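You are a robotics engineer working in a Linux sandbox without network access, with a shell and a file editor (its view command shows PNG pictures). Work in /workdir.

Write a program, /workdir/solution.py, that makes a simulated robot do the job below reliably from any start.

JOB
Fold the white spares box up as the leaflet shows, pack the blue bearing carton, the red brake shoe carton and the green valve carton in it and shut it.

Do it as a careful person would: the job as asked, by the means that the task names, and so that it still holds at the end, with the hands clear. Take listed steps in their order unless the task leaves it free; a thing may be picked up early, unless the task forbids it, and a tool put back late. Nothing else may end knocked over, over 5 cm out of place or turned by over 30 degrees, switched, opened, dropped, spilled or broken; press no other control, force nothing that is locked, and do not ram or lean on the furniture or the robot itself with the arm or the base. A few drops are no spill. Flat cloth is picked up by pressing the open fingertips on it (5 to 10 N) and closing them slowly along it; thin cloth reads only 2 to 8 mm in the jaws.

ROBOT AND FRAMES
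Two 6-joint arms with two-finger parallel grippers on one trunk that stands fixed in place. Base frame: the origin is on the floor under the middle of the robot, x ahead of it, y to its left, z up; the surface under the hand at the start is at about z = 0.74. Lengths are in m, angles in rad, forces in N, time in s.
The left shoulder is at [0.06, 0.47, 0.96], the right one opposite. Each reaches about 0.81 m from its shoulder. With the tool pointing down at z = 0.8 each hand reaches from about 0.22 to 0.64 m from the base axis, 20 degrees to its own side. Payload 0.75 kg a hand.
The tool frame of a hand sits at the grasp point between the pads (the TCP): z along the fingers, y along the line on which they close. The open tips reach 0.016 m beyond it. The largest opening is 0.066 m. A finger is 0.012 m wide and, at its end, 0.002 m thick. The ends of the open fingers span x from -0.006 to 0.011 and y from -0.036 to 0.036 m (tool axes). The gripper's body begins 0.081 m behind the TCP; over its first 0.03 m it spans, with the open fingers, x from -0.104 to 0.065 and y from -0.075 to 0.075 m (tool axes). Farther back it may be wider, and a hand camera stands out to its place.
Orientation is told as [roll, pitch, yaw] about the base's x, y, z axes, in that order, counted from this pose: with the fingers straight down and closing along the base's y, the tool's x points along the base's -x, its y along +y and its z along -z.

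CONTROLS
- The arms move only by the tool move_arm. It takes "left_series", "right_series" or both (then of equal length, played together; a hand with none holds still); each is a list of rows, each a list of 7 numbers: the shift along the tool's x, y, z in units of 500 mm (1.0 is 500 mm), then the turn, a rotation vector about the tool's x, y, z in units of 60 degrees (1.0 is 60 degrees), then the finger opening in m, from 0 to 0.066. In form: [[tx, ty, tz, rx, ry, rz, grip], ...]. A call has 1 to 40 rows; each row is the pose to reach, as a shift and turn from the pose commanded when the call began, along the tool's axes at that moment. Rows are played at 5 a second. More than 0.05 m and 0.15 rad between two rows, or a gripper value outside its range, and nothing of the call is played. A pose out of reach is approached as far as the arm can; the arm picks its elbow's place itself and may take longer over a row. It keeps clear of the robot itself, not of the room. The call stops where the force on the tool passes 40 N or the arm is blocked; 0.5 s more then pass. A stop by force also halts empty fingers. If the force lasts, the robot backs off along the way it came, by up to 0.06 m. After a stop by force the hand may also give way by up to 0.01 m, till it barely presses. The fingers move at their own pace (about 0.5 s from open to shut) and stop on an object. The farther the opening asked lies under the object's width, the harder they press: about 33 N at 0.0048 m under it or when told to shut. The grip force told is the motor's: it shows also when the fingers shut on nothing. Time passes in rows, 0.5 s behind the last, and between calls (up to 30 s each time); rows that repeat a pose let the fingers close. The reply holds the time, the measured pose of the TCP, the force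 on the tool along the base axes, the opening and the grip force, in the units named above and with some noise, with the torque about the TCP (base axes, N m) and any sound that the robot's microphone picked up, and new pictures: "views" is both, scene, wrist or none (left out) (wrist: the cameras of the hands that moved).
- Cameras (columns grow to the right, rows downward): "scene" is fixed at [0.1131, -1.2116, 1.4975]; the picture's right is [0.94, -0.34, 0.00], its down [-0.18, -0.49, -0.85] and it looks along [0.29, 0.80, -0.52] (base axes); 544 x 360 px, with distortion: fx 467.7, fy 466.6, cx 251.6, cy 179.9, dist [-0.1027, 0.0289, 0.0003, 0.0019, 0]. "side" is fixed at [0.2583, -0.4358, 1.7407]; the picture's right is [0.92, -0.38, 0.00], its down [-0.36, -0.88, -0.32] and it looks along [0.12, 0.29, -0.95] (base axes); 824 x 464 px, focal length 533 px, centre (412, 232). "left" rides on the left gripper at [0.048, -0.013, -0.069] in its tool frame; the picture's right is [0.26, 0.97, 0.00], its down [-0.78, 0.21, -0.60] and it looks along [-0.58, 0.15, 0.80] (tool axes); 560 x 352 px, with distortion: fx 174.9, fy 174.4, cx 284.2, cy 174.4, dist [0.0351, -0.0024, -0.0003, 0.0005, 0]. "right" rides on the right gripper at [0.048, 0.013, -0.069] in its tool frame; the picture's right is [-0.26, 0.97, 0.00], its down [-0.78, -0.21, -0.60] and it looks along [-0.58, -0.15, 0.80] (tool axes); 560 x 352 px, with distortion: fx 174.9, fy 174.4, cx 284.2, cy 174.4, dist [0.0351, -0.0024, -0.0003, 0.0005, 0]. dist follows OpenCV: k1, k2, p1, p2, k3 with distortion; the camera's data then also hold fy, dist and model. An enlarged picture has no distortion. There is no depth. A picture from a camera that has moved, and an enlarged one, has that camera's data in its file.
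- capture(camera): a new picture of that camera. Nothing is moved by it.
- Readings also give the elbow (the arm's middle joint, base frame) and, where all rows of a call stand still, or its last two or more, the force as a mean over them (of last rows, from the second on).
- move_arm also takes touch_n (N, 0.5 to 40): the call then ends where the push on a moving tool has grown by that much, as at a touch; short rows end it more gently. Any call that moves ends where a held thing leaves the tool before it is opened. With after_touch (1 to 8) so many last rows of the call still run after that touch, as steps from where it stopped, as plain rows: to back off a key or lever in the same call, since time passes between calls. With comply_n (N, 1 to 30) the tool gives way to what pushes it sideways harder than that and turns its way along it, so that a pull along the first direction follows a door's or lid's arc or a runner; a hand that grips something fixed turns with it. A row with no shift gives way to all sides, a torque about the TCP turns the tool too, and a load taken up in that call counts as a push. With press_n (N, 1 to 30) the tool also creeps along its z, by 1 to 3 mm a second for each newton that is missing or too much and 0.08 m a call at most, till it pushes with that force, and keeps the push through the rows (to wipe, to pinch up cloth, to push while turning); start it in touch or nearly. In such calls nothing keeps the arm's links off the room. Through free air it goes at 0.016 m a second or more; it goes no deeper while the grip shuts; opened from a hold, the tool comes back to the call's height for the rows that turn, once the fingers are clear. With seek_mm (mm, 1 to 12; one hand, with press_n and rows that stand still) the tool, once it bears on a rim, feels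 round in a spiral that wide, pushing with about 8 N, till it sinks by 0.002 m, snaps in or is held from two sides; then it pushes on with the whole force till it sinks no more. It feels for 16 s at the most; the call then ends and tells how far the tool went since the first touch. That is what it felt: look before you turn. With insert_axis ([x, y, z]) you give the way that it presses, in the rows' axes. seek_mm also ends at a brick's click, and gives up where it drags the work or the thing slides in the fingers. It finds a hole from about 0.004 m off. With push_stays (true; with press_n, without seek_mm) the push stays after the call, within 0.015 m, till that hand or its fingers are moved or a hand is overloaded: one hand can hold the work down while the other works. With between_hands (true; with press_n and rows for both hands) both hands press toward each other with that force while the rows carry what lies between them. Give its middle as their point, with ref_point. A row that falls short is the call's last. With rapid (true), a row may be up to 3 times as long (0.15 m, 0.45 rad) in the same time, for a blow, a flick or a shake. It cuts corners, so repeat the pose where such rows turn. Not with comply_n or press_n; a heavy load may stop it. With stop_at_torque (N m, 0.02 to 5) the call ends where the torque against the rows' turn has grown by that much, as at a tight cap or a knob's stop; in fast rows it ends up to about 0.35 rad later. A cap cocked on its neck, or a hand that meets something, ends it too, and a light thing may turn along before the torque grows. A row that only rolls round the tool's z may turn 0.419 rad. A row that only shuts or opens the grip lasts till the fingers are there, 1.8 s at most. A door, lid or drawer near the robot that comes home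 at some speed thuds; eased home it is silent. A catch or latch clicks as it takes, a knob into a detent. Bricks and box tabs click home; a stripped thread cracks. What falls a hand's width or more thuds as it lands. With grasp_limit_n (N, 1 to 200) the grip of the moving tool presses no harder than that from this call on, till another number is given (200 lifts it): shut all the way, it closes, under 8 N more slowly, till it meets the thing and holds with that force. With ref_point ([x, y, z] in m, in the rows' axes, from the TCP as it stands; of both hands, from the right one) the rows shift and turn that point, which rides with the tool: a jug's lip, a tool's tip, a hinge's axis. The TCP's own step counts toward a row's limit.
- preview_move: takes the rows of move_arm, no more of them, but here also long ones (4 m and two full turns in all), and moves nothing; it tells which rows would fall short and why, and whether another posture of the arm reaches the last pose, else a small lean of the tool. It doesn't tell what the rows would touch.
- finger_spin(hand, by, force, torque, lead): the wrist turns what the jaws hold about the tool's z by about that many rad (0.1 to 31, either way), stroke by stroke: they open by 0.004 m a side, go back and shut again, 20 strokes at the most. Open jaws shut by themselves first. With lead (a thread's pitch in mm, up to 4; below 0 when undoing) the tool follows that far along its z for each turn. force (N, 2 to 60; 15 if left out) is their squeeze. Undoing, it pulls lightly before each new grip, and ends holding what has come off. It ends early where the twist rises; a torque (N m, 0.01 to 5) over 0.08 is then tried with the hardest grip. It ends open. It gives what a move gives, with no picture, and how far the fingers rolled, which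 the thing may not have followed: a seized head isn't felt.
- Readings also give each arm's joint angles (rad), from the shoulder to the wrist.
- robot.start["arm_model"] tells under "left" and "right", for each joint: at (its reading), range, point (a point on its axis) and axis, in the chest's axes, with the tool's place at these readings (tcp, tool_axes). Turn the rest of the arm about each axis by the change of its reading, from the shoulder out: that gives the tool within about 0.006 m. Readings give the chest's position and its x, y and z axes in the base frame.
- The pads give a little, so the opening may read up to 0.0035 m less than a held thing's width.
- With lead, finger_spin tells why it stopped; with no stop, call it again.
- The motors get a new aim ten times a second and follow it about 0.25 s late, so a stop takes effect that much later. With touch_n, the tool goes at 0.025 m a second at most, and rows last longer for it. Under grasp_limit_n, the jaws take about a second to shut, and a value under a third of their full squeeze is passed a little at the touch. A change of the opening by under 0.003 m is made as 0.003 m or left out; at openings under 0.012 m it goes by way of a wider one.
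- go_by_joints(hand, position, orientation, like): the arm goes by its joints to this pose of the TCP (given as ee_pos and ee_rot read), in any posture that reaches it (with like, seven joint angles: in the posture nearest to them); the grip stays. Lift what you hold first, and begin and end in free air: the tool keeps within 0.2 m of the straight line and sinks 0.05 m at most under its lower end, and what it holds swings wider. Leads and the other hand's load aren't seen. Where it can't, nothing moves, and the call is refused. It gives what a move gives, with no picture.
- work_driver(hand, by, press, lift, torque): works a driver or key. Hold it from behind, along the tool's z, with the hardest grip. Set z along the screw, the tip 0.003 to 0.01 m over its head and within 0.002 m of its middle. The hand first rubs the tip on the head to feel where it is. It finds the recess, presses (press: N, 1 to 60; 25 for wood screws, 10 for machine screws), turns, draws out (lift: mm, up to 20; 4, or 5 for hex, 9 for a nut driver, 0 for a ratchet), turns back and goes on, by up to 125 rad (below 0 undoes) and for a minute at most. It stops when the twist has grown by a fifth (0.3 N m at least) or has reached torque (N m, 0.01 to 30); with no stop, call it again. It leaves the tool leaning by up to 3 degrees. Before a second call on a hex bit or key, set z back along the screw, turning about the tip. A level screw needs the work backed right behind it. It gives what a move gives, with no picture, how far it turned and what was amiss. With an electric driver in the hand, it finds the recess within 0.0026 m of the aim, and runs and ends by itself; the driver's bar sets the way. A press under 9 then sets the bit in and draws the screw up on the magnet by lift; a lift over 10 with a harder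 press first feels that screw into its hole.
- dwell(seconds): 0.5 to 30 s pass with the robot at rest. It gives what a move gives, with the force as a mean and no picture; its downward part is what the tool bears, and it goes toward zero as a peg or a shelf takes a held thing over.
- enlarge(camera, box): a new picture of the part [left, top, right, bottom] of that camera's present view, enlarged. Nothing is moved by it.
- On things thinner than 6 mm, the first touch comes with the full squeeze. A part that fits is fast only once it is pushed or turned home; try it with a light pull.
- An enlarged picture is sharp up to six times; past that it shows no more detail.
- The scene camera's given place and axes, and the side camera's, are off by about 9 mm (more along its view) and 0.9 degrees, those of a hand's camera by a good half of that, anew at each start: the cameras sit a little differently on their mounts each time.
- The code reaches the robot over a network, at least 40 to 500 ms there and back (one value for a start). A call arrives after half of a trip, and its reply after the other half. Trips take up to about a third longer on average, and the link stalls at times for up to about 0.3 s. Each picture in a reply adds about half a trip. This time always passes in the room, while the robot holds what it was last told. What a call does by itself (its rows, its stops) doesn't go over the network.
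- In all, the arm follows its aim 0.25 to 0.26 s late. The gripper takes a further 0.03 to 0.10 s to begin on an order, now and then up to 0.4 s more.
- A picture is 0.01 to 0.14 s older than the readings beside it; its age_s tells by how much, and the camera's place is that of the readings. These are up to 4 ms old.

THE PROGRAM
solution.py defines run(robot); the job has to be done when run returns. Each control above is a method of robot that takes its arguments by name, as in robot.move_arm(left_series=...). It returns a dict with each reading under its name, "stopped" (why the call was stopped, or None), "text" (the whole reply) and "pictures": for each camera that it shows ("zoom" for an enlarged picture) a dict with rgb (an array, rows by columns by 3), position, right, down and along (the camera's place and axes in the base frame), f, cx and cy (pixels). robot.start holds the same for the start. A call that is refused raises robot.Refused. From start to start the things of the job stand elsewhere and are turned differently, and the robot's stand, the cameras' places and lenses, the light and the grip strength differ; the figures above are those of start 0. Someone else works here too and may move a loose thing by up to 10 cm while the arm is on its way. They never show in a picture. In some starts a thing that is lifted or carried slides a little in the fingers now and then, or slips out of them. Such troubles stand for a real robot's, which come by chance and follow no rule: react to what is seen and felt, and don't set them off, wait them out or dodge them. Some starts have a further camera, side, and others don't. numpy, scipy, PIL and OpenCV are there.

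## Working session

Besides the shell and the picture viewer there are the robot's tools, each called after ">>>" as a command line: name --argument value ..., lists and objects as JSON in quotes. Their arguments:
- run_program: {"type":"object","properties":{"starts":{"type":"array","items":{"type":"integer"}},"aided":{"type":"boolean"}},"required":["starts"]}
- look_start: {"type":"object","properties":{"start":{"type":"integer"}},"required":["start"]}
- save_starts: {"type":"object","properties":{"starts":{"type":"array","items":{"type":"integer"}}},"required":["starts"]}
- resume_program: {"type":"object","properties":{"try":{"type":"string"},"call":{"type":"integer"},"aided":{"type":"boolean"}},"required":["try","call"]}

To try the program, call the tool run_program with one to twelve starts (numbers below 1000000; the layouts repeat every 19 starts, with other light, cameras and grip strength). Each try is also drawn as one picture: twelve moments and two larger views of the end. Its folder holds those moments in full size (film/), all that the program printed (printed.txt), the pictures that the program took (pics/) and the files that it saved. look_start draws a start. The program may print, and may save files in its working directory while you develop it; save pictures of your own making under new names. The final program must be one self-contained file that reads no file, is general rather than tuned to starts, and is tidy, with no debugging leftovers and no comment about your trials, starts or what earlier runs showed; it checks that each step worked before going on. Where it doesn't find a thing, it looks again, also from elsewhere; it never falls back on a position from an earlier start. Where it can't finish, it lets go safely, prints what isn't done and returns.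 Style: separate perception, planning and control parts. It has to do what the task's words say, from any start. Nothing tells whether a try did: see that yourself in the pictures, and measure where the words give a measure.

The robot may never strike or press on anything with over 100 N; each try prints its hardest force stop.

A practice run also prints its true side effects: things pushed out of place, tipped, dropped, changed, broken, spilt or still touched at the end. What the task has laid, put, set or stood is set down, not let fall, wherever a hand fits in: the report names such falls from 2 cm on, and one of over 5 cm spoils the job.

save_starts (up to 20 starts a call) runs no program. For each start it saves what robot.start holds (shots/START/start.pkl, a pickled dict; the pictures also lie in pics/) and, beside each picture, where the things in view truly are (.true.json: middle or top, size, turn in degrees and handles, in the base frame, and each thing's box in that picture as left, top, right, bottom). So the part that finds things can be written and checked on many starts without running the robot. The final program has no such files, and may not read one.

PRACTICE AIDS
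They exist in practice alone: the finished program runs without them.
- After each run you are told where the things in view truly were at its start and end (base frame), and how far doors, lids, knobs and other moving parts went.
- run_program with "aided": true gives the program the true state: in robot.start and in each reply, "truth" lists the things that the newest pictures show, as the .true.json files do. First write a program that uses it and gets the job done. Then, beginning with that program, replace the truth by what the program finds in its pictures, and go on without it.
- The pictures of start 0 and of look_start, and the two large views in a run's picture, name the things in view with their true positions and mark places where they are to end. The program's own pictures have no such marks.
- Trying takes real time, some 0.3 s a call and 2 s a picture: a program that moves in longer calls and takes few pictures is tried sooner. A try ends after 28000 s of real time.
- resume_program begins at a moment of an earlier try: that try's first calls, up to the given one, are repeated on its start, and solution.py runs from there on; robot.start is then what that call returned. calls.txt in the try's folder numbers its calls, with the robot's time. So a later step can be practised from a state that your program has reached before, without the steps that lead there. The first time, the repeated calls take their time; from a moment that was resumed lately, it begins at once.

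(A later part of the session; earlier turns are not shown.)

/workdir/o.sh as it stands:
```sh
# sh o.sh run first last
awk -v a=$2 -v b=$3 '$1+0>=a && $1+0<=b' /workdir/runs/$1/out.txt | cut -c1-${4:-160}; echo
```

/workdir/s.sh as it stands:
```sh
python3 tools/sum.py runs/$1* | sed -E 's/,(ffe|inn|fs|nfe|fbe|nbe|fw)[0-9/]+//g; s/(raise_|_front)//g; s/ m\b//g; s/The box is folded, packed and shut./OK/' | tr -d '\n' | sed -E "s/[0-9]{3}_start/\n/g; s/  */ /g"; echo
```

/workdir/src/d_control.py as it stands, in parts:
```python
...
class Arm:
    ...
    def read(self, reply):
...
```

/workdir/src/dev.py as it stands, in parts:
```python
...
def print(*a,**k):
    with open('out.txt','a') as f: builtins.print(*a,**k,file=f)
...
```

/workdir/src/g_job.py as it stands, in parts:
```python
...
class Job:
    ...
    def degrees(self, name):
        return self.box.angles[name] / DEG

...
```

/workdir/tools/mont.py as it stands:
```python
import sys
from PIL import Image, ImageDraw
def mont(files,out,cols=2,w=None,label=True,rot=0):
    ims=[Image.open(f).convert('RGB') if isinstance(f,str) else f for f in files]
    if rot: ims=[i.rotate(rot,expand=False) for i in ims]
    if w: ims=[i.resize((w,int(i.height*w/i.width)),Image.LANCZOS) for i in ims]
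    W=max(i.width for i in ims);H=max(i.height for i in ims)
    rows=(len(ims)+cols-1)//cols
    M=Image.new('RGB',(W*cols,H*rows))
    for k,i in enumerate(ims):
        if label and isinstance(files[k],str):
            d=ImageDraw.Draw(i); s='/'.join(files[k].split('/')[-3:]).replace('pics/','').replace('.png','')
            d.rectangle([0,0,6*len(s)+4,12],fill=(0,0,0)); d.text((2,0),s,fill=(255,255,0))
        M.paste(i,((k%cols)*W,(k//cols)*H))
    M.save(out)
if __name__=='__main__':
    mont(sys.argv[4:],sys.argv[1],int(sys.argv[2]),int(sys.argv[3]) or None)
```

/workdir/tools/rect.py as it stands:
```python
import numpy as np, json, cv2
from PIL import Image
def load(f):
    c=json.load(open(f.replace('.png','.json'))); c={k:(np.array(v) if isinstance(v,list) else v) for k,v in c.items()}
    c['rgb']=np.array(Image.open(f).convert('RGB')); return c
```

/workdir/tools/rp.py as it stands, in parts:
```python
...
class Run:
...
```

```bash
cd /workdir && sh s.sh 058 | sed -E 's/inn9[0-9](\/[0-9]+)?,? ?//g; s/top8[0-9](\/[0-9]+)?,? ?//g' | cut -c1-760; sh o.sh 058_start201 72 110 150
```

```text
200 | sides@55: ns8 ns23 ns86 fs7 fs21 fs87 | ffe91 ffe89 ffe89 fbe91 nbe90 nbe90 nfe90 nfe90 nfe90 nfe90 front@211: inn15 inn28 inn80 fro24 fro38 fro46 | G B R lock@296: click,click@326 fro91 lid@334: nw9 nw25 nw87 fw42/11 fw10 fw20 fw22 fw89 fw88 fw88 fla17 fla34 fla86 fla86 fla87 bac39 pack@480: in() G G in(g) B B in(gb) R R [injected slip] in(gbr) shut@536: bac38 FORCE@556 LOST@566 LOST@566 LOST@566 LOST@566 LOST@568 LOST@568 LOST@568 LOST@568 LOST@570 LOST@570 LOST@570 LOST@570 LOST@572 LOST@572 LOST@572 LOST@572 Stopped, as the box is not to be made out. Not done: shutting the box.
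201 | sides@55: slack@87+ ns19 LOST@104 LOST@104 LOST@104 LOST@104 LOST@106 LOST@106 LOST@106 LOST@106 LOST@108 LOST@108 LOST@108 LOST@108 LOST@110 LOST@110 LOST@110 LOST@110 Stopped, as the box is not to be made out. Not done: raising the side 
202 | sides@55: ns18 ns32 FORCE@106 ns34 ns84 fs11 fs28 fs86 | ffe90 ffe89 ffe89 fbe91 nbe91 nbe90 nfe89 nfe89 nfe89 nfe89 front@215: inn17 inn26 inn80 fro24 fro39 fro48 | G B R lock@300: click,click@327 fro91 lid@335: nw20 nw20 nw20 nw20 nw87 fw10 fw11 fw25 fw88 fw88 fw87 fla21 fla88 fla88 fla89 bac39 pack@457: in() G G [injected slip] in(g) LOST@489 LOST@489 in(g) in(g) B B in(g) R R [injected slip] in(gr) B B [injected slip] in(gbr) LOST@577 LOST@577 in(gbr) FORCE@591 in(gbr) FORCE@612 in(gbr) shut@630: bac30 FORCE@650 LOST@660 LOST@660 LOST@660 LOST@660 LOST@662 LOST@662 LOST@662 LOST@662 LOST@664 LOST@664 LOST@664 LOST@664 LOST@666 LOST@666 LOST@666 LOST@666 Stopped, as the box is not to be made out. Not done: shutting the box.
203 | sides@55: LOST@64 LOST@64 ns23/18 FORCE@105 ns22 ns87 slack@140 fs12 fs27 fs87 | ffe91 ffe89 ffe89 fbe91 nbe91 nbe91 nfe90 nfe89 nfe89 nfe89 front@233: inn16 inn26 inn75 fro16/23 fro42 fro49 | G B R lock@326: click,click@355 fro90 lid@363: nw21 nw21 nw21 nw21 nw87 fw6 fw7 fw10 fw11 fw29 fw26 fw88 fw88 fw87 fla20 fla20 fla19 fla88 fla88 fla88 bac38 pack@503: in() G G [injected slip] in(g) LOST@535 LOST@535 in(g) in(g) B B in(gb) R R [injected slip] in(gb) R?@597 R?@602 R?@605 R?@606 [the red carton is not to be found] in(gb) R?@618 R?@623 R?@626 R?@627 [the red carton is not to be found] in(gb) R?@639 R?@644 R?@647 R?@648 [the red carton is not to be found] in(gb) R?@660 R?@665 R?@668 R?@669 [the red carton is not to be found] in(gb) R?@681 R?@6
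204 | sides@55: LOST@64 LOST@64 ns7 ns22 ns86 fs8 fs20 fs87 | ffe91 ffe89 ffe89 fbe91 nbe90 nbe90 nfe89 nfe89 nfe89 nfe89 front@219: inn15 inn28 inn28 inn80 fro23 fro38 fro49 | G B R lock@304: slack@321+ click,click@336 fro91 lid@344: nw20 nw19 nw19 nw19 nw87 fw9 fw9 fw24 fw22 fw88 fw88 fw88 fla19 fla88 fla88 fla89 bac39 pack@468: in() G G in() G G in(g) B B [injected slip] in(gb) in(gb) in(gb) in(gb) R R in(gbr) shut@597: bac37 FORCE@617 LOST@627 LOST@627 bac38,lid44,fla88/77 fla87/77 FORCE@643 bac51,lid53,fla87/63 FORCE@660 bac51,lid54,fla87/63 Stopped, as the card does not stay as it should: back, lid. Not done: 
205 | sides@55: ns16 ns15 ns27 ns28 ns85 fs7 fs18 fs29 fs86 | ffe92 ffe89 ffe89 fbe90 nbe91 nbe90 nfe88 nfe88 front@228: inn15 inn26 inn80 fro24 fro40 fro48 fro49 | G B R lock@323: click,click@352 fro90 lid@360: nw4 nw23 nw87 fw4 fw5 fw40/15 fw15 fw31 fw29 fw87 fw88 fw87 fla10 fla27 fla86 fla86 fla86 bac36 pack@518: in() G G in(g) B B [injected slip] in(gb) in(gb) in(gb) in(gb) R R [injected slip] in(gbr) in(gbr) in(gbr) shut@674: bac34 FORCE@688 bac45,lid20 fw84/79 FORCE@718 bac44,lid22 fw82 FORCE@748 bac44,lid21 Stopped, as the card does not stay as it should: back, lid. Not done: 
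206 | sides@55: LOST@64 LOST@64 ns7 ns23 ns87 fs5 fs12 fs27 fs86 | ffe91 ffe88 ffe88 fbe91 nbe91 nbe90 nfe89 nfe89 front@224: inn16 inn27 inn80 fro23 fro39 fro50 | G B R lock@309: slack@326 click,click@340 fro90 lid@348: nw10 nw10 nw10 nw10 nw27 nw87 fw5 fw6 fw21/16 fw16 fw22/30 fw31 FORCE@442 fw22/31 fw31 fw87 fw87 fw87 fla-0 fla4 fla19 fla31 fla86 fla86 fla86 bac38 pack@555: in() G G [injected slip] in(g) LOST@587 LOST@587 in(g) LOST@606 LOST@606 in(g) LOST@625 LOST@625 in(g) R R in(gr) B B in(gr) B B [injected slip] in(gr) B B in(gr) B B in(br) G?@732 [the green carton is not to be found] in(br) G?@750 [the green carton is not to be found] in(br) G?@768 [the green carton is not to be found] in(br) [the green carton is not to be found] in(br) [the 
207 | sides@55: slack@78 ns6 ns21 ns85 fs3 fs6 fs24 fs87 | ffe89 ffe88 ffe88 fbe90 nbe90 nbe90 nfe89 nfe89 nfe89 nfe89 front@230: inn16 inn25 inn79 fro23 fro39 fro49 | G?@317 G?@318 G?@319 G?@322 G?@323 G G G B R lock@345: click,click@373 fro91 lid@381: nw9 nw9 nw9 nw8 nw22 nw87 FORCE@440 fw2 fw3 fw4 fw6 fw24 fw24 fw88 fw88 fw88 fla18 fla28 fla88 fla88 fla88 bac37 pack@549: in() G G [injected slip] in(g) B B [injected slip] in(g) B?@597 B?@600 B?@603 B?@606 B?@609 [the blue carton is not to be found] in(g) B?@619 B?@622 B?@625 B?@628 B?@631 [the blue carton is not to be found] in(g) R R in(gr) B?@657 B?@660 B?@663 B?@666 B?@669 [the blue carton is not to be found] in(gr) B?@679 B?@682 B?@685 B?@688 B?@691 [the blue carton is not to be found] in(gr) B
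208 | sides@55: LOST@64 LOST@64 ns14 ns15 ns26 ns27 ns85 fs6 fs19 fs34 fs86 | ffe91 ffe89 ffe89 fbe91 nbe90 nbe89 nfe89 nfe89 nfe89 nfe89 front@224: inn7 inn20 inn80 fro24 fro39 fro49 | G B R lock@309: slack@326+ click,click@341 fro90,ns85 lid@349: nw18 nw19 nw19 nw19 nw31 nw86 fw44/8 fw8 fw20/15 fw15 fw26 fw30 fw87 fw87 fw87 fla19 fla38 fla37 fla86 fla86 fla86 bac37 pack@521: in() G G in() G G [injected slip] in(g) in(g) in(g) in(g) R R [injected slip] in(g) R?@642 R?@647 R?@650 [the red carton is not to be found] in(g) R?@662 R?@667 R?@670 [the red carton is not to be found] in(g) B B [injected slip] in(gb) FORCE@702 in(gb) FORCE@714 in(gb) FORCE@726 in(gb) R?@739 R?@744 R?@747 [the red carton is not to be found] in(gb) R?@759 R?@764 R?@767 [the re
209 | sides@55: ns19 ns20 ns86 fs11 fs25 fs87 | ffe91 ffe89 ffe89 fbe91 nbe90 nbe90 nfe90 nfe89 nfe89 nfe89 front@193: inn15 inn28 inn27 inn80 fro23 fro38 fro48 | G G G B R lock@291: click,click@321 fro90 lid@329: nw5 nw23 nw87 fw11 fw11 slack@394+ fw24 fw88 fw88 fw88 fla16 fla29 fla88 fla88 fla88 bac38 pack@476: in() G G in(g) B B in(gb) R R in(gb) R R in(gbr) shut@543: bac37 bac88,lid95 OK
210 | sides@55: ns10 ns24 ns85 fs0 fs0 fs6 fs22 fs87 | ffe90 ffe89 ffe89 fbe91 nbe90 nbe90 nfe90 nfe90 nfe90 nfe90 front@239: inn6 inn19 inn29 inn79 fro24 fro39 fro49 fro49 | G B R lock@352: click,click@380 fro91 lid@388: nw14 nw14 nw14 nw14 nw29 nw86 fw6 fw7 fw22 fw21 fw89 fw89 fw88 fla9 fla24 fla87 fla88 fla88 bac38 pack@548: in() G G in(g) B B [injected slip] in(g) B?@591 B?@594 B?@597 B?@600 B?@603 [the blue carton is not to be found] in(g) B?@613 B?@616 B?@619 B?@622 B?@625 [the blue carton is not to be found] in(g) R R in(g) R R [injected slip] in(gr) in(gr) in(gr) in(gr) B?@729 B?@732 B?@735 B?@738 B?@741 [the blue carton is not to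 be found] in(gr) B?@751 B?@754 B?@757 B?@760 B?@763 [the blue carton is not to be found] in(gr) B?@773 B?@776 B?@
211 | sides@55: ns12 ns28 ns85 fs8 fs22 fs87 | ffe90 ffe89 ffe89 fbe91 nbe90 nbe90 nfe89 nfe89 nfe89 nfe89 front@210: inn15 inn26 inn80 fro24 fro38 fro49 | G B R lock@295: click,click@323 fro90 lid@331: nw16 nw16 nw16 nw16 nw29 FORCE@377 nw30 nw30 nw30 nw30 nw87 fw11 fw11 slack@421+ fw22 fw25 fw88 fw88 fw88 fla18 fla31 FORCE@470 fla35 fla86 fla86 fla86 bac38 pack@517: in() G G [injected slip] in(g) LOST@549 LOST@549 in(g) LOST@568 LOST@568 in(g) LOST@587 LOST@587 in(g) R R in(g) R R in(gr) B B [injected slip] in(gr) B B in(r) G?@670 G?@671 G?@672 G?@675 G?@676 G?@683 G?@684 G?@685 [the green carton is not to be found] in(gr) B B in(br) G?@711 G?@712 G?@713 G?@716 G?@717 G?@724 G?@725 G?@726 [the green carton is not to be found] in(br) G?@736 G?@737 G
73  LOOK True 289/295 err(-0.4 -0.9 0.1)
74 t105 l(-0 166 46) e(-0 -0 1) g0.0/23 r(-0 -109 43) e(-0 1 -0) g0.0/25
76 t108 l(0 165 4) e(0 -1 2) g0.0/23 r(-0 -109 3) e(-0 1 2) g0.0/24
77 t109 l(15 159 4) e(-10 -7 2) g0.0/23 r(-6 -110 3) e(0 -2 2) g0.0/25 box 0.409 -0.237 3.9
78 t110 l(27 165 84) e(2 -1 -1) g0.0/22 r(-3 -108 83) e(2 0 -1) g0.0/25
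82  LOOK True 283/289 err(-0.2 -0.9 0.3)
83 t119 r(-126 -31 50) e(2 -1 0) g66.1/0
85 t123 r(-128 -32 -0) e(-0 -2 -1) g65.8/0 F29
86 t124 r(-125 -32 -0) e(-1 -2 -1) g54.9/9 F27
87 t127 r(-112 -29 17) e(2 1 -5) g42.7/0 box 0.415 -0.234 2.7 ns 19 STOP stopped in row 8 (right hand): the held thing left the tool; the commanded po
88 t128 l(-72 545 270) e(-0 1 -0) g66.1/0 r(-112 -29 17) e(2 1 -5) g43.0/0 STOP stopped in row 1 (right hand): the held thing left the tool; the comma
89 t129 l(-73 544 270) e(-1 0 -0) g66.1/0 r(-111 -29 17) e(2 1 -5) g42.3/0
90 t132 r(-128 -31 100) e(-1 -1 0) g65.8/0
94  LOOK True 270/276 err(-0.5 -0.7 0.4) ns 19/19 nfe 0/0 nbe 1/0
95 t142 r(-128 -32 51) e(-1 -2 1) g65.8/0
97 t146 r(-128 -31 -0) e(-0 -1 -2) g65.8/0 F26
98 t147 r(-121 -31 -0) e(1 -1 -2) g52.5/7 F23
99 t150 r(-114 -30 19) e(-1 -0 -3) g47.6/10 F30 box 0.419 -0.234 2.5 ns 70
100 t153 r(-128 -29 99) e(-1 1 -1) g66.1/0 box 0.377 -0.235 2.5 tilt 56 ns 33 back -2 lid -2
101 t157 box 0.372 -0.355 -84.5 tilt 68 back -35 lid -13
102 t157 box 0.372 -0.355 -84.5 tilt 68
103 t160 box 0.493 -0.331 1.5 tilt 64 back -16 lid -2
104 t160 box 0.493 -0.331 1.5 tilt 64
104  LOOK False 2/269 err(-75.5 96.4 1.3) back 0/-16 ns 19/33 nfe 0/0 nbe 1/0
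104  LOOK False 2/269 err(-75.5 96.4 1.3) back 0/-16 ns 19/33 nfe 0/0 nbe 1/0
104  LOOK False 2/269 err(-75.5 96.4 1.3) back 0/-16 ns 19/33 nfe 0/0 nbe 1/0
104  LOOK False 2/269 err(-75.5 96.4 1.3) back 0/-16 ns 19/33 nfe 0/0 nbe 1/0
105 t169 box 0.386 -0.240 -37.5 tilt 65
106 t169 box 0.386 -0.240 -37.5 tilt 65
106  LOOK False 4/412 err(31.2 5.4 40.3) back 0/-16 ns 19/33 nfe 0/0 nbe 1/0
106  LOOK False 4/412 err(31.2 5.4 40.3) back 0/-16 ns 19/33 nfe 0/0 nbe 1/0
106  LOOK False 4/413 err(31.2 5.4 40.3) back 0/-16 ns 19/33 nfe 0/0 nbe 1/0
106  LOOK False 4/413 err(31.2 5.4 40.3) back 0/-16 ns 19/33 nfe 0/0 nbe 1/0
107 t178 box 0.476 -0.339 -81.5 tilt 65
108 t178 box 0.476 -0.339 -81.5 tilt 65
108  LOOK False 4/518 err(-58.3 104.7 84.3) back 0/-16 ns 19/33 nfe 0/0 nbe 1/0
108  LOOK False 4/518 err(-58.3 104.7 84.3) back 0/-16 ns 19/33 nfe 0/0 nbe 1/0
108  LOOK False 4/519 err(-58.3 104.7 84.3) back 0/-16 ns 19/33 nfe 0/0 nbe 1/0
108  LOOK False 4/519 err(-58.3 104.7 84.3) back 0/-16 ns 19/33 nfe 0/0 nbe 1/0
109 t191 box 0.479 -0.458 -22.5 tilt 64
110 t191 box 0.479 -0.458 -22.5 tilt 64
110  LOOK False 4/679 err(-60.8 223.7 25.3) back 0/-16 ns 19/33 nfe 0/0 nbe 1/0
110  LOOK False 4/679 err(-60.8 223.7 25.3) back 0/-16 ns 19/33 nfe 0/0 nbe 1/0
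110  LOOK False 4/680 err(-60.8 223.7 25.3) back 0/-16 ns 19/33 nfe 0/0 nbe 1/0
110  LOOK False 4/680 err(-60.8 223.7 25.3) back 0/-16 ns 19/33 nfe 0/0 nbe 1/0
```

View /workdir/runs/058_start201/film.png

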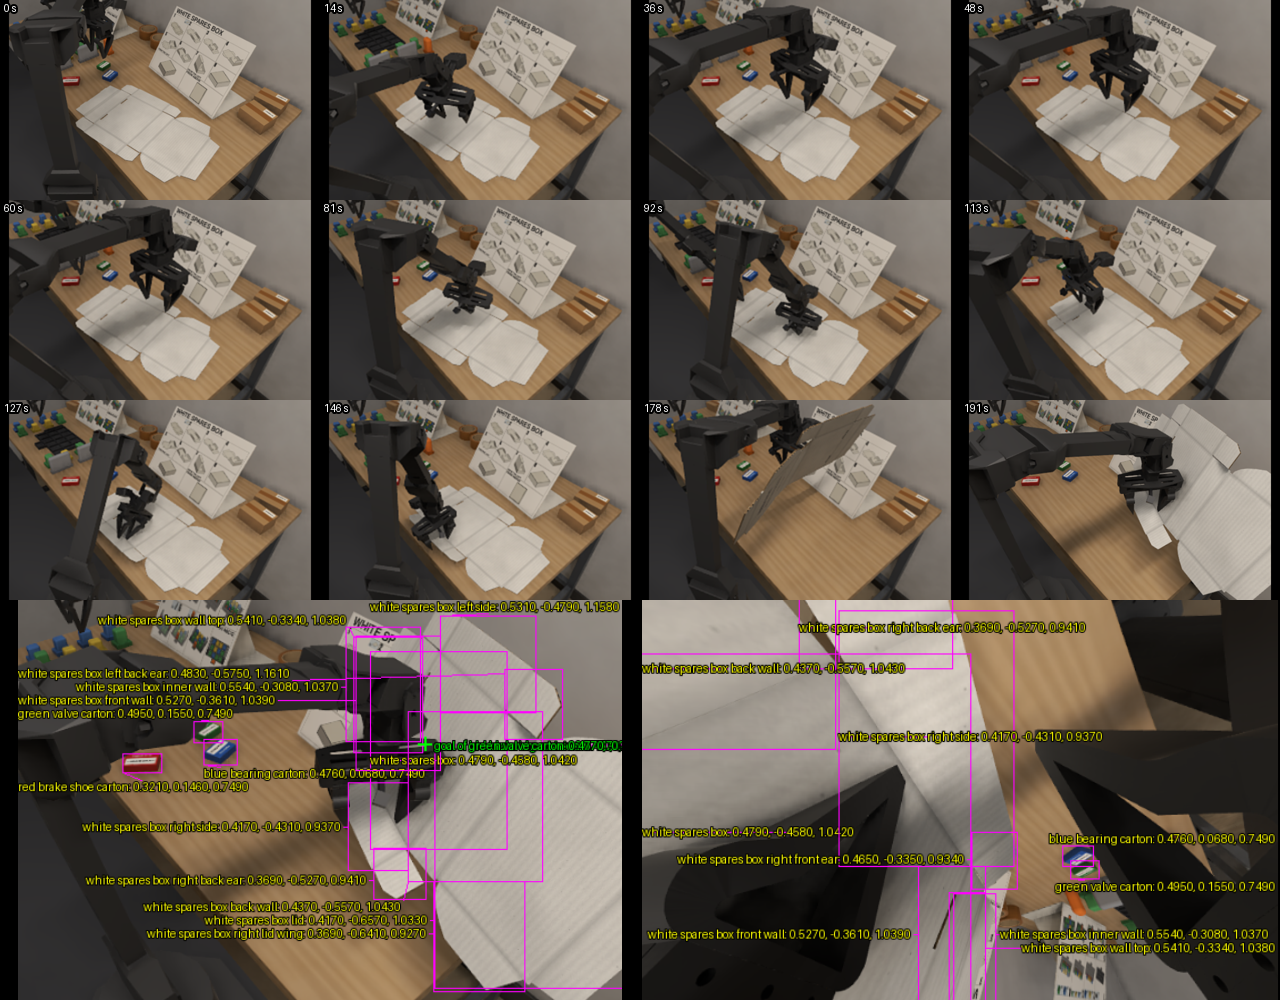

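```bash
cd /workdir && grep -l "tilt [1-9][0-9]" runs/0[45]*/out.txt | while read f; do echo $f; grep -m1 -B4 "tilt [1-9][0-9]" $f | cut -c1-150; done | tail -42; cat > /tmp/a.py <<'E'
exec(open('/workdir/tools/rp.py').read())
R=Run('/workdir/runs/058_start201')
W=Image.new('RGB',(1120,352+420))
for i,f in enumerate(R.pics[-5:-3]): W.paste(Image.open(f),(560*i,0))
F=sorted(glob.glob(R.d+'/film/*')); print([os.path.basename(f) for f in F])
for i,f in enumerate(F[-2:]): im=Image.open(f); print(im.size); W.paste(im.resize((560,int(560*im.size[1]/im.size[0]))),(560*i,352))
W.save('/workdir/v/a.png')
E
python3 /tmp/a.py
```

```text
runs/058_start205/out.txt
527  CARTON green [0.588 0.25 ] (array([55., 40., 18.]), array([268., 280.]), 'err', array([ 4.6, -3.5]), 0)
528 t1062 l(266 282 35) e(-2 1 -1) g56.1/0
529 t1064 l(266 282 4) e(-2 2 -2) g56.1/0
530 t1066 l(265 283 1) e(-3 3 -5) g38.9/12
531 t1070 l(-22 -43 86) e(0 -1 2) g38.9/12 green [0.368, -0.124, 0.834] -78.0 tilt 27
runs/058_start206/out.txt
565 t1346 l(151 401 34) e(1 1 -2) g56.0/0
566 t1347 l(151 401 5) e(0 1 -1) g56.0/0
567 t1350 l(151 401 3) e(-0 1 -3) g38.8/12
567  INJECT drop green [12. 46. 85.]
568 t1354 l(12 46 81) e(-1 -0 -4) g38.8/12 green [0.369, -0.035, 0.825] 124.0 tilt 23
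runs/058_start207/out.txt
559 t1222 l(-28 170 36) e(-2 1 -0) g56.0/0
560 t1223 l(-28 169 5) e(-1 0 -1) g56.0/0
561 t1225 l(-27 170 5) e(-1 0 -1) g39.0/12
561  INJECT drop green [-22. -42.  84.]
562 t1229 l(-23 -39 80) e(-1 3 -4) g39.0/12 green [0.365, -0.124, 0.824] 101.0 tilt 27
runs/058_start208/out.txt
547 t1111 l(239 278 35) e(0 1 -1) g56.0/0
548 t1112 l(239 277 5) e(0 1 -1) g56.0/0
549 t1114 l(237 278 2) e(-1 2 -4) g38.8/13
549  INJECT drop green [ 7. -6. 84.]
550 t1118 l(6 -7 82) e(-1 -1 -2) g38.8/13 green [0.385, -0.085, 0.829] 104.0 tilt 24
runs/058_start209/out.txt
485  CARTON green [0.462 0.106] (array([55., 40., 18.]), array([120., 179.]), 'err', array([ 0.5, -1.7]), -1)
486 t1022 l(119 181 36) e(-0 1 0) g55.7/0
487 t1024 l(119 179 4) e(-1 0 -2) g55.7/0
488 t1026 l(118 180 1) e(-1 1 -5) g39.0/12
489 t1030 l(-23 -44 80) e(-1 -2 -3) g39.0/12 F23 green [0.369, -0.131, 0.828] 100.0 tilt 27
runs/058_start210/out.txt
557  CARTON green [0.417 0.193] (array([55., 40., 18.]), array([ 85., 271.]), 'err', array([-2.5, -2. ]), 0)
558 t1294 l(86 272 40) e(1 1 4) g56.0/0
559 t1296 l(86 270 8) e(1 -1 2) g56.0/0
560 t1298 l(85 270 7) e(1 -1 1) g38.9/13
561 t1302 l(-21 -44 82) e(1 -2 -2) g38.9/12 green [0.372, -0.133, 0.823] 100.0 tilt 27
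runs/058_start211/out.txt
527 t1087 l(160 283 34) e(-1 1 -2) g55.9/0
528 t1089 l(160 283 5) e(-0 1 -1) g55.9/0
529 t1091 l(159 283 4) e(-1 1 -2) g38.9/12
529  INJECT drop green [20. 32. 85.]
530 t1094 l(17 31 82) e(-3 -1 -2) g38.9/12 green [0.396, -0.046, 0.827] -77.0 tilt 21
['00_0s.png', '01_14s.png', '02_36s.png', '03_48s.png', '04_60s.png', '05_81s.png', '06_92s.png', '07_113s.png', '08_127s.png', '09_146s.png', '10_178s.png', '11_191s.png']
(640, 400)
(640, 400)
```

View /workdir/v/a.png

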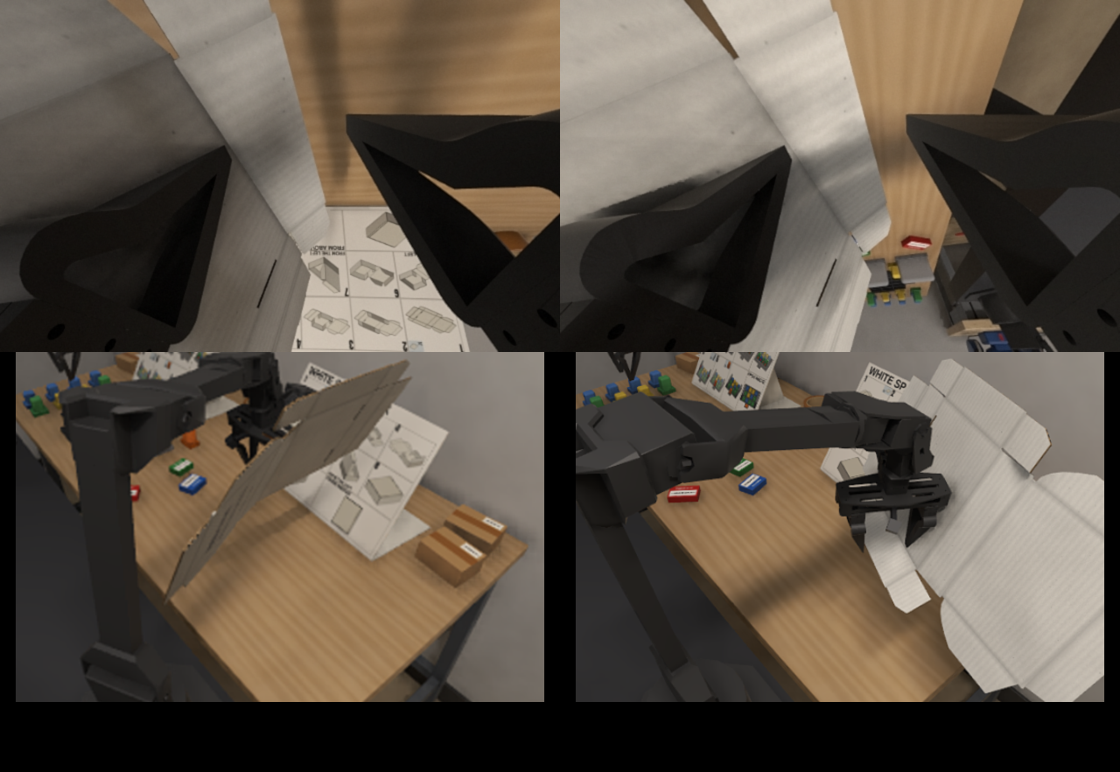

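```bash
cd /workdir && grep -lE "box [-0-9. ]+ tilt [1-9][0-9]" runs/0[2345]*/out.txt | while read f; do echo $f $(grep -m1 -E "box [-0-9. ]+ tilt [1-9][0-9]" $f | cut -c1-130); done; python3 tools/sum.py runs/054_start28 | cut -c1-400; cat > /tmp/a.py <<'E'
import re,glob,numpy as np
rows=[]
for f in sorted(glob.glob('/workdir/runs/05[78]_*/out.txt')):
    L=open(f).read().split('\n'); ang={}
    import pickle,sys
    sys.path.insert(0,'/workdir/tools'); import logs
    E=logs.read(f[:-8])
    for i,e in enumerate(E):
        if e['kw'].get('grasp_limit_n')==12 and 'right_series' in e['kw'] and 'left_series' not in e['kw']:
            j=next(k for k in range(i,len(E)) if E[k]['kw'].get('grasp_limit_n')==200)
            a0,a1,a2=E[i-2]['ang'],E[j-1]['ang'],E[min(j+2,len(E)-1)]['ang']
            k=max(a1,key=lambda k:a1[k]-a0.get(k,0))
            if k in('front','top'): continue
            rows.append((k,np.degrees(a0.get(k,0)),np.degrees(a1[k]),np.degrees(a2[k]),E[j-1]['reply']['right_opening']*1000,E[j-1]['reply']['right_grasp_force']))
for names in (('near side','far side'),('inner',),('near wing','far wing','flap')):
    print(names)
    for lo,hi in ((-5,3),(3,8),(8,13),(13,16),(16,25)):
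        R=[r for r in rows if r[0] in names and lo<=r[1]<hi]
        print(' ',lo,hi,*['%.0f>%.0f'%(r[2],r[3]) for r in sorted(R,key=lambda r:-r[2])[:16]])
E
python3 /tmp/a.py; sh o.sh 058_start202 102 106 120;  sh o.sh 058_start203 101 105 120; sh o.sh 058_start206 438 442 120; sh o.sh 058_start207 437 440 120; sh o.sh 058_start211 374 377 120;  sh o.sh 058_start211 467 470 120
```

```text
runs/040_start0/out.txt 170 t418 l(4 64 87) e(2 7 -15) g38.9/4 box 0.403 -0.053 13.7 tilt 18 back -2 front 86 inner 101 top 38
runs/045_start0/out.txt 242 t648 r(-96 -109 104) e(7 2 15) g1.7/33 box 0.419 -0.055 -1.7 tilt 11 ns 90 back 14 lid 73
runs/058_start200/out.txt 558 t1168 r(7 -30 154) e(-1 1 -2) g22.4/0 box 0.383 -0.033 9.5 tilt 23 back 51 lid 49 fbe 90 flap 78 blue [0.344, -0.013, 0.774] -
runs/058_start201/out.txt 100 t153 r(-128 -29 99) e(-1 1 -1) g66.1/0 box 0.377 -0.235 2.5 tilt 56 ns 33 back -2 lid -2
runs/058_start202/out.txt 590 t1267 r(51 95 68) e(6 31 49) g13.0/2 F36 box 0.374 -0.075 12.2 tilt 25 back 34 blue [0.398, -0.005, 0.796] -78.0 tilt 13 red [
runs/058_start204/out.txt 619 t1238 r(12 -32 155) e(2 -0 -1) g23.7/0 box 0.370 -0.040 15.4 tilt 23 back 50 lid 48 fbe 90 blue [0.334, -0.007, 0.769] -74.0 t
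054_start28 | 
  raise_sides@53: LOST@62 LOST@62 m m ns0 ns1 m ns1 ns0 m ns1 ns1 m ns1 ns1 ns1 m FORCE@202 ns18 
  Stopped, as the card does not stay as it should: near side, near front
('near side', 'far side')
  -5 3 51>21 51>21 50>21 50>20 48>19 48>19 48>19 47>19 47>19 46>18 46>19 46>18 46>18 46>18 45>17 20>20
  3 8 55>24 52>22 52>22 52>22 51>22 51>22 50>21 46>18 17>17 13>13 12>12 11>11
  8 13 60>28 59>27 58>26 58>26 58>26 58>26 58>25 57>25 57>24 56>24 55>24 54>23 54>23 53>22 50>20 49>21
  13 16 64>30 61>27 61>27 61>27 60>27
  16 25 70>33 69>32 66>30 66>32 66>32 65>30 64>30 63>29 62>29
('inner',)
  -5 3 41>15 40>15 40>15 40>15 40>15 40>14 40>15 40>15 40>14 40>15 40>14 39>14 39>15 39>14 39>14 39>14
  3 8 46>18 45>18 45>17 44>17
  8 13
  13 16 57>26 57>25 56>25 56>25 56>25 56>24 56>24 55>24 55>24 55>24 55>24 54>23 54>24 54>24 54>23 54>23
  16 25 61>28 59>26 57>26
('near wing', 'far wing', 'flap')
  -5 3 54>23 53>22 51>21 51>21 51>21 50>21 50>20 50>20 50>21 50>21 49>20 49>20 49>20 49>20 48>20 48>20
  3 8 55>23 54>23 54>24 52>22 49>20 48>20 17>17 16>16 15>15 13>13 11>11 11>11 10>10 8>8 7>7
  8 13 62>28 61>27 60>28 58>25 58>25 58>26 56>24 56>25 56>26 56>24 54>23 54>24 53>24 52>22 52>22 51>22
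  13 16 65>29 62>29 62>28 61>29 61>28 60>28
  16 25 74>35 72>35 71>34 70>33 70>34 70>33 70>32 69>33 67>35 67>34 67>31 66>34 66>30 66>34 66>32 65>33
102  LOOK True 277/282 err(-0.8 -0.9 0.1)
103 t181 r(-134 -32 61) e(2 -2 1) g65.9/0
105 t184 r(-124 -29 6) e(2 1 0) g44.1/0
106 t185 r(-108 -25 19) e(-2 5 -8) g2.9/33 F23 box 0.411 -0.229 -0.3 ns 71 STOP stopped in row 3 (right hand): the force

101  LOOK True 271/279 err(1.2 -0.5 0.5) ns 23/18 nfe -3/0 nbe -2/0
102 t202 r(-139 -30 55) e(1 0 1) g66.0/0
104 t205 r(-131 -29 6) e(0 1 1) g43.9/0
105 t207 r(-130 -28 9) e(-22 2 -25) g21.6/28 box 0.432 -0.230 -4.5 ns 21 STOP stopped in row 3 (right hand): the force o

438  LOOK True 611/624 err(1.5 0.7 -0.3) fw 31/30
439 t1050 r(129 -221 55) e(1 5 -1) g65.8/0
441 t1052 r(118 -224 3) e(-1 2 -1) g38.8/0
442 t1054 r(118 -222 12) e(17 4 -11) g12.6/33 fw 49 STOP stopped in row 2 (right hand): the force on the tool passed its

438 t955 r(117 -225 -2) e(-2 1 -3) g58.9/0 F30
439 t956 r(115 -226 -2) e(-1 -0 -3) g47.9/9 box 0.433 -0.118 -6.3
440 t958 r(109 -229 9) e(3 -2 -11) g44.3/0 box 0.429 -0.117 -7.5 fw 4 STOP stopped in row 6 (right hand): the force on t

374 t775 r(-129 -225 56) e(0 1 1) g65.8/0
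376 t777 r(-117 -222 6) e(3 4 2) g39.8/0
377 t778 r(-116 -222 7) e(-15 4 -17) g22.6/0 box 0.440 -0.113 -4.7 STOP stopped in row 2 (right hand): the force on the 

467 t965 r(-19 -318 55) e(1 0 -1) g65.5/0
469 t967 r(-20 -309 5) e(-0 0 -0) g39.6/0
470 t969 r(-14 -299 15) e(6 -8 -9) g2.5/33 box 0.434 -0.109 -5.3 flap 73 STOP stopped in row 3 (right hand): the force o
```

```bash
cd /workdir && grep -c "INJECT no flap" runs/058_*/out.txt | tr '\n' ' ' | sed 's/runs\/058_start//g; s/\/out.txt//g'; echo; sh o.sh 058_start200 548 563 135; sh o.sh 058_start204 613 644 135 | grep -v LOOK; sh o.sh 058_start205 678 690 135
```

```text
200:1 201:0 202:1 203:0 204:1 205:0 206:0 207:0 208:0 209:0 210:0 211:0 
548 t1144 r(1 -57 50) e(1 6 1) g66.0/0 box 0.383 -0.083 11.3 lid 65
549 t1145 l(1 94 115) e(1 -2 2) g0.0/26
550 t1147 l(-1 104 74) e(-1 -0 3) g0.0/26 r(2 -57 42) e(2 4 2) g66.0/0 lid 74 flap 83
551 t1148 l(-2 113 81) e(-2 -1 1) g0.0/26
552 t1150 r(4 -55 41) e(4 4 9) g66.0/0 F35 box 0.384 -0.081 11.7 blue [0.347, -0.062, 0.752] -79.0 red [0.414, -0.045, 0.752] 105.0
553 t1158 lid 87 flap 38 green [0.371, -0.128, 0.752] -78.0
554 t1161 r(2 -91 150) e(2 1 -0) g66.0/0 back 57 lid 55 flap 61
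555 t1162 r(3 -33 94) e(3 -2 3) g0.0/25 box 0.378 -0.039 11.0 back 63 lid 59 blue [0.34, -0.023, 0.752] -79.0 red [0.408, -0.006, 0.752
556 t1165 r(10 -29 86) e(10 3 34) g0.0/25 box 0.380 -0.030 12.1 nbe 94 fbe 94 flap 76 blue [0.342, -0.015, 0.752] -78.0 red [0.409, 0.0
557 t1166 r(11 -29 86) e(0 -1 0) g10.3/0 box 0.379 -0.025 12.0 flap 80 blue [0.341, -0.008, 0.752] -78.0 red [0.409, 0.008, 0.752] 106.
558 t1168 r(7 -30 154) e(-1 1 -2) g22.4/0 box 0.383 -0.033 9.5 tilt 23 back 51 lid 49 fbe 90 flap 78 blue [0.344, -0.013, 0.774] -80.0 
559 t1170 r(-18 -48 209) e(-1 -0 -4) g34.5/0 box 0.366 -0.078 8.5 tilt 46 back 38 lid 37 blue [0.324, -0.047, 0.777] -82.0 tilt 46 red 
560 t1170 l(-2 113 84) e(1 -1 1) g12.1/0 box 0.366 -0.078 8.5 tilt 46
561 t1172 l(-5 151 137) e(-3 -1 1) g24.0/0 box 0.366 -0.078 8.5 tilt 46 nbe 90
562 t1174 l(-18 178 198) e(-2 -1 1) g36.1/0 box 0.364 -0.073 8.9 tilt 46
563 t1177 box 0.319 -0.095 -1.5 tilt 77 back 20 lid 24 blue [0.292, -0.09, 0.801] -124.0 tilt 77 red [0.358, -0.092, 0.819] 55.0 tilt 7

613 t1220 r(4 -55 42) e(4 4 9) g65.9/4 F34 box 0.378 -0.084 12.3
614 t1229 lid 86 flap 39 green [0.364, -0.126, 0.752] 102.0
615 t1232 r(3 -92 150) e(3 1 0) g65.0/0 back 57 lid 55 flap 63 fbe 88
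616 t1233 r(5 -34 95) e(5 -3 4) g0.0/22 box 0.371 -0.042 12.0 back 63 lid 59 blue [0.336, -0.01, 0.752] -77.0 red [0.402, -0.018, 0.752
617 t1235 r(11 -30 86) e(11 2 35) g0.0/23 box 0.373 -0.034 12.8 flap 76 fbe 93 blue [0.338, -0.001, 0.752] -77.0 red [0.404, -0.008, 0.
618 t1236 r(12 -30 86) e(1 -1 0) g11.6/0 box 0.372 -0.028 13.5 nbe 93 flap 77 blue [0.336, 0.004, 0.752] -76.0 red [0.403, -0.003, 0.75
619 t1238 r(12 -32 155) e(2 -0 -1) g23.7/0 box 0.370 -0.040 15.4 tilt 23 back 50 lid 48 fbe 90 blue [0.334, -0.007, 0.769] -74.0 tilt 2
620 t1240 r(-13 -51 212) e(0 -2 -3) g35.8/0 box 0.356 -0.085 17.1 tilt 47 nbe 90 back 38 lid 36 blue [0.32, -0.058, 0.778] -73.0 tilt 4
621 t1241 l(-2 114 83) e(-1 0 -0) g12.0/0 box 0.356 -0.086 17.3 tilt 47
622 t1243 l(-2 154 134) e(-1 1 -1) g23.9/0 box 0.356 -0.087 17.4 tilt 48
623 t1245 l(-15 183 193) e(-2 1 -1) g36.0/0 box 0.355 -0.081 18.1 tilt 48 blue [0.321, -0.061, 0.777] -72.0 tilt 48
624 t1247 box 0.322 -0.201 22.0 top 81 inner 98 lid 43 blue [0.277, -0.173, 0.752] -68.0 red [0.339, -0.156, 0.752] 112.0 green [0.305,
628 t1270 r(100 -6 84) e(-3 4 3) g65.8/0
630 t1272 r(102 -9 15) e(1 1 -1) g1.8/33
631 t1276 r(105 -7 101) e(1 3 -0) g39.8/0 box 0.377 -0.086 12.0 blue [0.337, -0.051, 0.752] -78.0 red [0.401, -0.045, 0.752] 102.0 gree
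636 t1287 l(1 95 87) e(1 -0 3) g7.1/0
638 t1290 l(1 79 51) e(1 -1 -3) g8.3/4
639 t1293 r(0 -288 102) e(0 4 1) g0.0/23
640 t1298 r(0 -78 101) e(0 4 1) g0.0/23 back 63 lid 53
641 t1301 r(3 -55 81) e(3 14 18) g58.4/0 F22 back 84 lid 68
642 t1304 l(1 99 114) e(1 -1 -1) g0.0/23 back 87 lid 82 flap 68 blue [0.339, -0.054, 0.752] -78.0 red [0.403, -0.048, 0.752] 102.0 gree
643 t1306 r(4 -47 80) e(4 16 31) g64.8/0 box 0.379 -0.087 12.3 back 90 flap 57 STOP stopped in row 5 (right hand): the force on the too
644 t1307 r(4 -47 81) e(0 -0 0) g65.0/0

678  LOOK True 341/345 err(1.5 1.2 -0.4) back 34/35
679 t1310 l(1 94 85) e(1 -1 2) g7.6/0
681 t1313 l(2 80 50) e(2 -0 -3) g8.9/4
682 t1317 r(-0 -291 103) e(-0 0 1) g0.0/24
683 t1322 r(0 -81 101) e(0 2 1) g0.0/24 back 88 lid 4
684 t1325 r(1 -65 70) e(1 3 8) g61.7/3 F24 back 91 lid 40 fbe 91
685 t1328 l(3 101 115) e(3 1 0) g0.0/26 box 0.382 -0.079 12.1 nbe 94 fbe 94 fw 84 red [0.44, -0.067, 0.752] -78.0 tilt 180 green [0.371
686 t1329 r(6 -59 62) e(6 4 13) g66.0/1 F25 box 0.383 -0.067 11.3 blue [0.363, -0.028, 0.752] 102.0 red [0.442, -0.055, 0.752] -79.0 ti
687 t1332 l(-11 56 100) e(-11 -8 5) g0.0/26
688 t1334 l(-12 61 65) e(-12 -8 4) g0.0/26 r(11 -56 63) e(11 5 23) g66.0/1 box 0.386 -0.063 11.5 nbe 98 fbe 98 blue [0.366, -0.024, 0.7
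689 t1335 r(12 -56 64) e(1 -0 1) g65.7/0 nbe 96 lid 37 fbe 96
690 t1336 r(8 -94 116) e(-2 -1 -1) g65.7/0 box 0.382 -0.039 9.9 back 62 lid 24 fw 79 blue [0.362, 0.0, 0.752] 100.0 red [0.441, -0.028,
```

```bash
cd /workdir && cat > /tmp/a.py <<'E'
import sys,glob,re,numpy as np
sys.path.insert(0,'/workdir/tools'); import logs
K=['near side','far side','near back ear','far back ear','near wing','far wing','flap','back','lid']
print(K)
for d in sorted(glob.glob('/workdir/runs/05[478]_*')):
    m=re.search(r'== shut call (\d+)',open(d+'/out.txt').read())
    if not m: continue
    E=logs.read(d); n=int(m[1])
    i=next(i for i,e in enumerate(E) if e['n']>n and e['ang']['back']>1.3)
    print(d[-12:],*['%.1f'%np.degrees(E[i]['ang'][k]) for k in K],'|',*['%.1f'%np.degrees(E[i+1]['ang'][k]) for k in K])
E
python3 /tmp/a.py; sh o.sh 058_start205 518 674 400 | grep -E " (fw|nw|fs|ns|lid) -?[0-9]" | sed -E 's/(red|blue|green) \[[^]]*\] [-0-9.]+//g' | cut -c1-140 | head -12
```

```text
['near side', 'far side', 'near back ear', 'far back ear', 'near wing', 'far wing', 'flap', 'back', 'lid']
/054_start19 88.8 88.8 88.8 89.5 86.6 86.8 84.1 88.1 3.3 | 88.8 88.8 90.1 90.1 86.6 86.8 84.1 90.5 47.2
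/054_start21 88.7 88.7 89.3 89.5 86.8 85.9 83.5 88.6 3.3 | 88.7 88.7 90.1 90.1 86.8 85.9 83.5 90.5 46.3
/054_start23 88.8 88.8 89.4 89.5 87.1 86.8 86.0 88.1 3.5 | 88.8 88.8 90.1 90.1 87.1 86.8 86.0 90.5 47.6
/054_start27 88.8 88.8 89.0 89.5 85.6 86.0 86.4 87.5 3.2 | 88.8 88.8 90.1 90.1 85.6 86.0 86.4 90.5 48.5
/054_start29 88.7 88.7 89.1 89.4 86.1 87.3 86.9 87.7 3.8 | 88.7 88.7 90.1 90.1 86.1 87.3 86.9 90.5 49.4
/054_start31 88.8 88.8 89.2 89.5 86.5 86.8 86.6 88.6 3.6 | 88.8 88.8 90.1 90.1 86.5 86.8 86.6 90.5 48.6
/054_start32 88.7 88.7 89.2 89.4 85.4 86.6 84.9 87.5 3.3 | 88.7 88.7 90.2 90.2 85.4 86.6 84.8 90.5 47.6
/054_start33 88.8 88.8 89.4 89.5 86.5 86.1 85.9 88.2 3.6 | 88.8 88.8 90.1 90.1 86.5 86.1 85.9 90.5 47.3
/054_start34 88.8 88.8 89.4 89.5 84.7 86.7 86.4 88.0 3.6 | 88.8 88.8 90.1 90.1 84.7 86.7 86.4 90.5 46.2
/054_start35 88.7 88.7 89.2 89.4 86.9 86.3 85.1 87.5 3.2 | 88.7 88.7 90.1 90.1 86.9 86.3 85.1 90.5 48.5
/054_start36 88.8 89.1 89.2 89.5 86.8 86.5 86.6 87.7 3.5 | 88.8 89.1 90.1 90.2 86.8 86.5 86.6 90.5 46.5
057_start101 89.1 89.1 89.1 89.5 86.7 86.6 83.8 88.0 3.6 | 89.1 89.1 90.1 90.1 86.7 86.6 83.8 90.5 47.4
057_start112 88.9 88.9 89.3 89.5 86.4 86.9 86.2 87.5 3.5 | 88.9 88.9 90.1 90.1 86.4 86.9 86.2 90.5 45.5
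/057_start28 89.1 89.1 89.2 89.4 85.6 86.9 86.7 87.6 3.5 | 89.1 89.1 90.1 90.1 85.6 86.9 86.6 90.5 45.7
/057_start39 89.0 89.0 89.4 89.5 87.0 86.7 86.5 88.7 3.5 | 89.0 89.0 90.1 90.1 87.0 86.7 86.4 90.5 47.9
/057_start41 89.1 89.1 89.3 89.4 86.6 86.5 83.7 87.2 3.6 | 89.1 89.1 90.1 90.1 86.6 86.5 83.6 90.5 45.9
/057_start43 89.1 89.2 89.3 89.4 86.9 86.8 84.1 87.5 3.4 | 89.1 89.2 90.1 90.1 86.9 86.7 84.0 90.5 47.1
/057_start44 89.1 89.1 89.2 89.5 86.9 87.2 86.3 88.7 3.5 | 89.1 89.1 90.1 90.1 86.9 87.2 86.3 90.5 48.4
/057_start45 89.1 89.1 89.1 89.5 87.1 85.9 84.1 88.2 3.6 | 89.1 89.1 90.1 90.1 87.1 86.4 84.1 90.5 48.7
/057_start49 89.1 89.1 89.5 89.5 87.2 86.3 84.5 88.5 3.4 | 89.1 89.1 90.1 90.1 87.2 86.3 84.5 90.5 49.6
/057_start56 89.1 89.1 89.0 89.4 86.4 86.3 85.8 87.7 3.6 | 89.1 89.1 90.1 90.1 86.4 86.3 85.8 90.5 45.4
/057_start57 89.0 89.1 89.3 89.5 86.7 86.5 84.2 89.0 3.6 | 89.0 89.1 90.2 90.2 86.7 86.5 84.2 90.5 48.0
/057_start70 89.0 89.2 89.3 89.5 87.3 87.3 85.2 88.0 3.1 | 89.0 89.2 90.1 90.1 87.3 87.3 85.2 90.5 48.5
058_start200 89.1 89.1 89.3 89.6 86.4 87.0 84.7 89.2 3.6 | 89.1 89.1 90.1 90.1 86.4 87.0 84.7 90.5 47.7
058_start202 89.0 89.0 89.4 89.4 86.7 86.3 86.8 87.6 3.5 | 89.0 89.0 90.1 90.1 86.7 86.3 86.7 90.5 46.7
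058_start204 89.0 88.9 89.3 89.5 87.3 86.5 86.8 88.2 3.6 | 89.0 88.9 90.1 90.1 87.3 86.5 86.8 90.5 45.8
058_start205 89.0 90.5 88.7 89.5 86.4 86.0 84.3 88.1 3.7 | 89.0 90.5 90.8 91.2 86.4 85.7 84.3 90.6 39.5
058_start207 89.0 89.0 89.3 89.4 86.5 86.5 85.8 87.4 3.5 | 89.0 89.0 90.1 90.1 86.5 86.5 85.8 90.5 44.9
058_start209 89.0 89.0 89.3 89.4 86.5 86.6 86.2 87.7 3.6 | 89.0 89.0 90.1 90.1 86.5 86.6 86.2 90.5 48.2
666 t1288 r(102 -10 17) e(1 0 0) g1.7/33 fs 90   tilt 178
```

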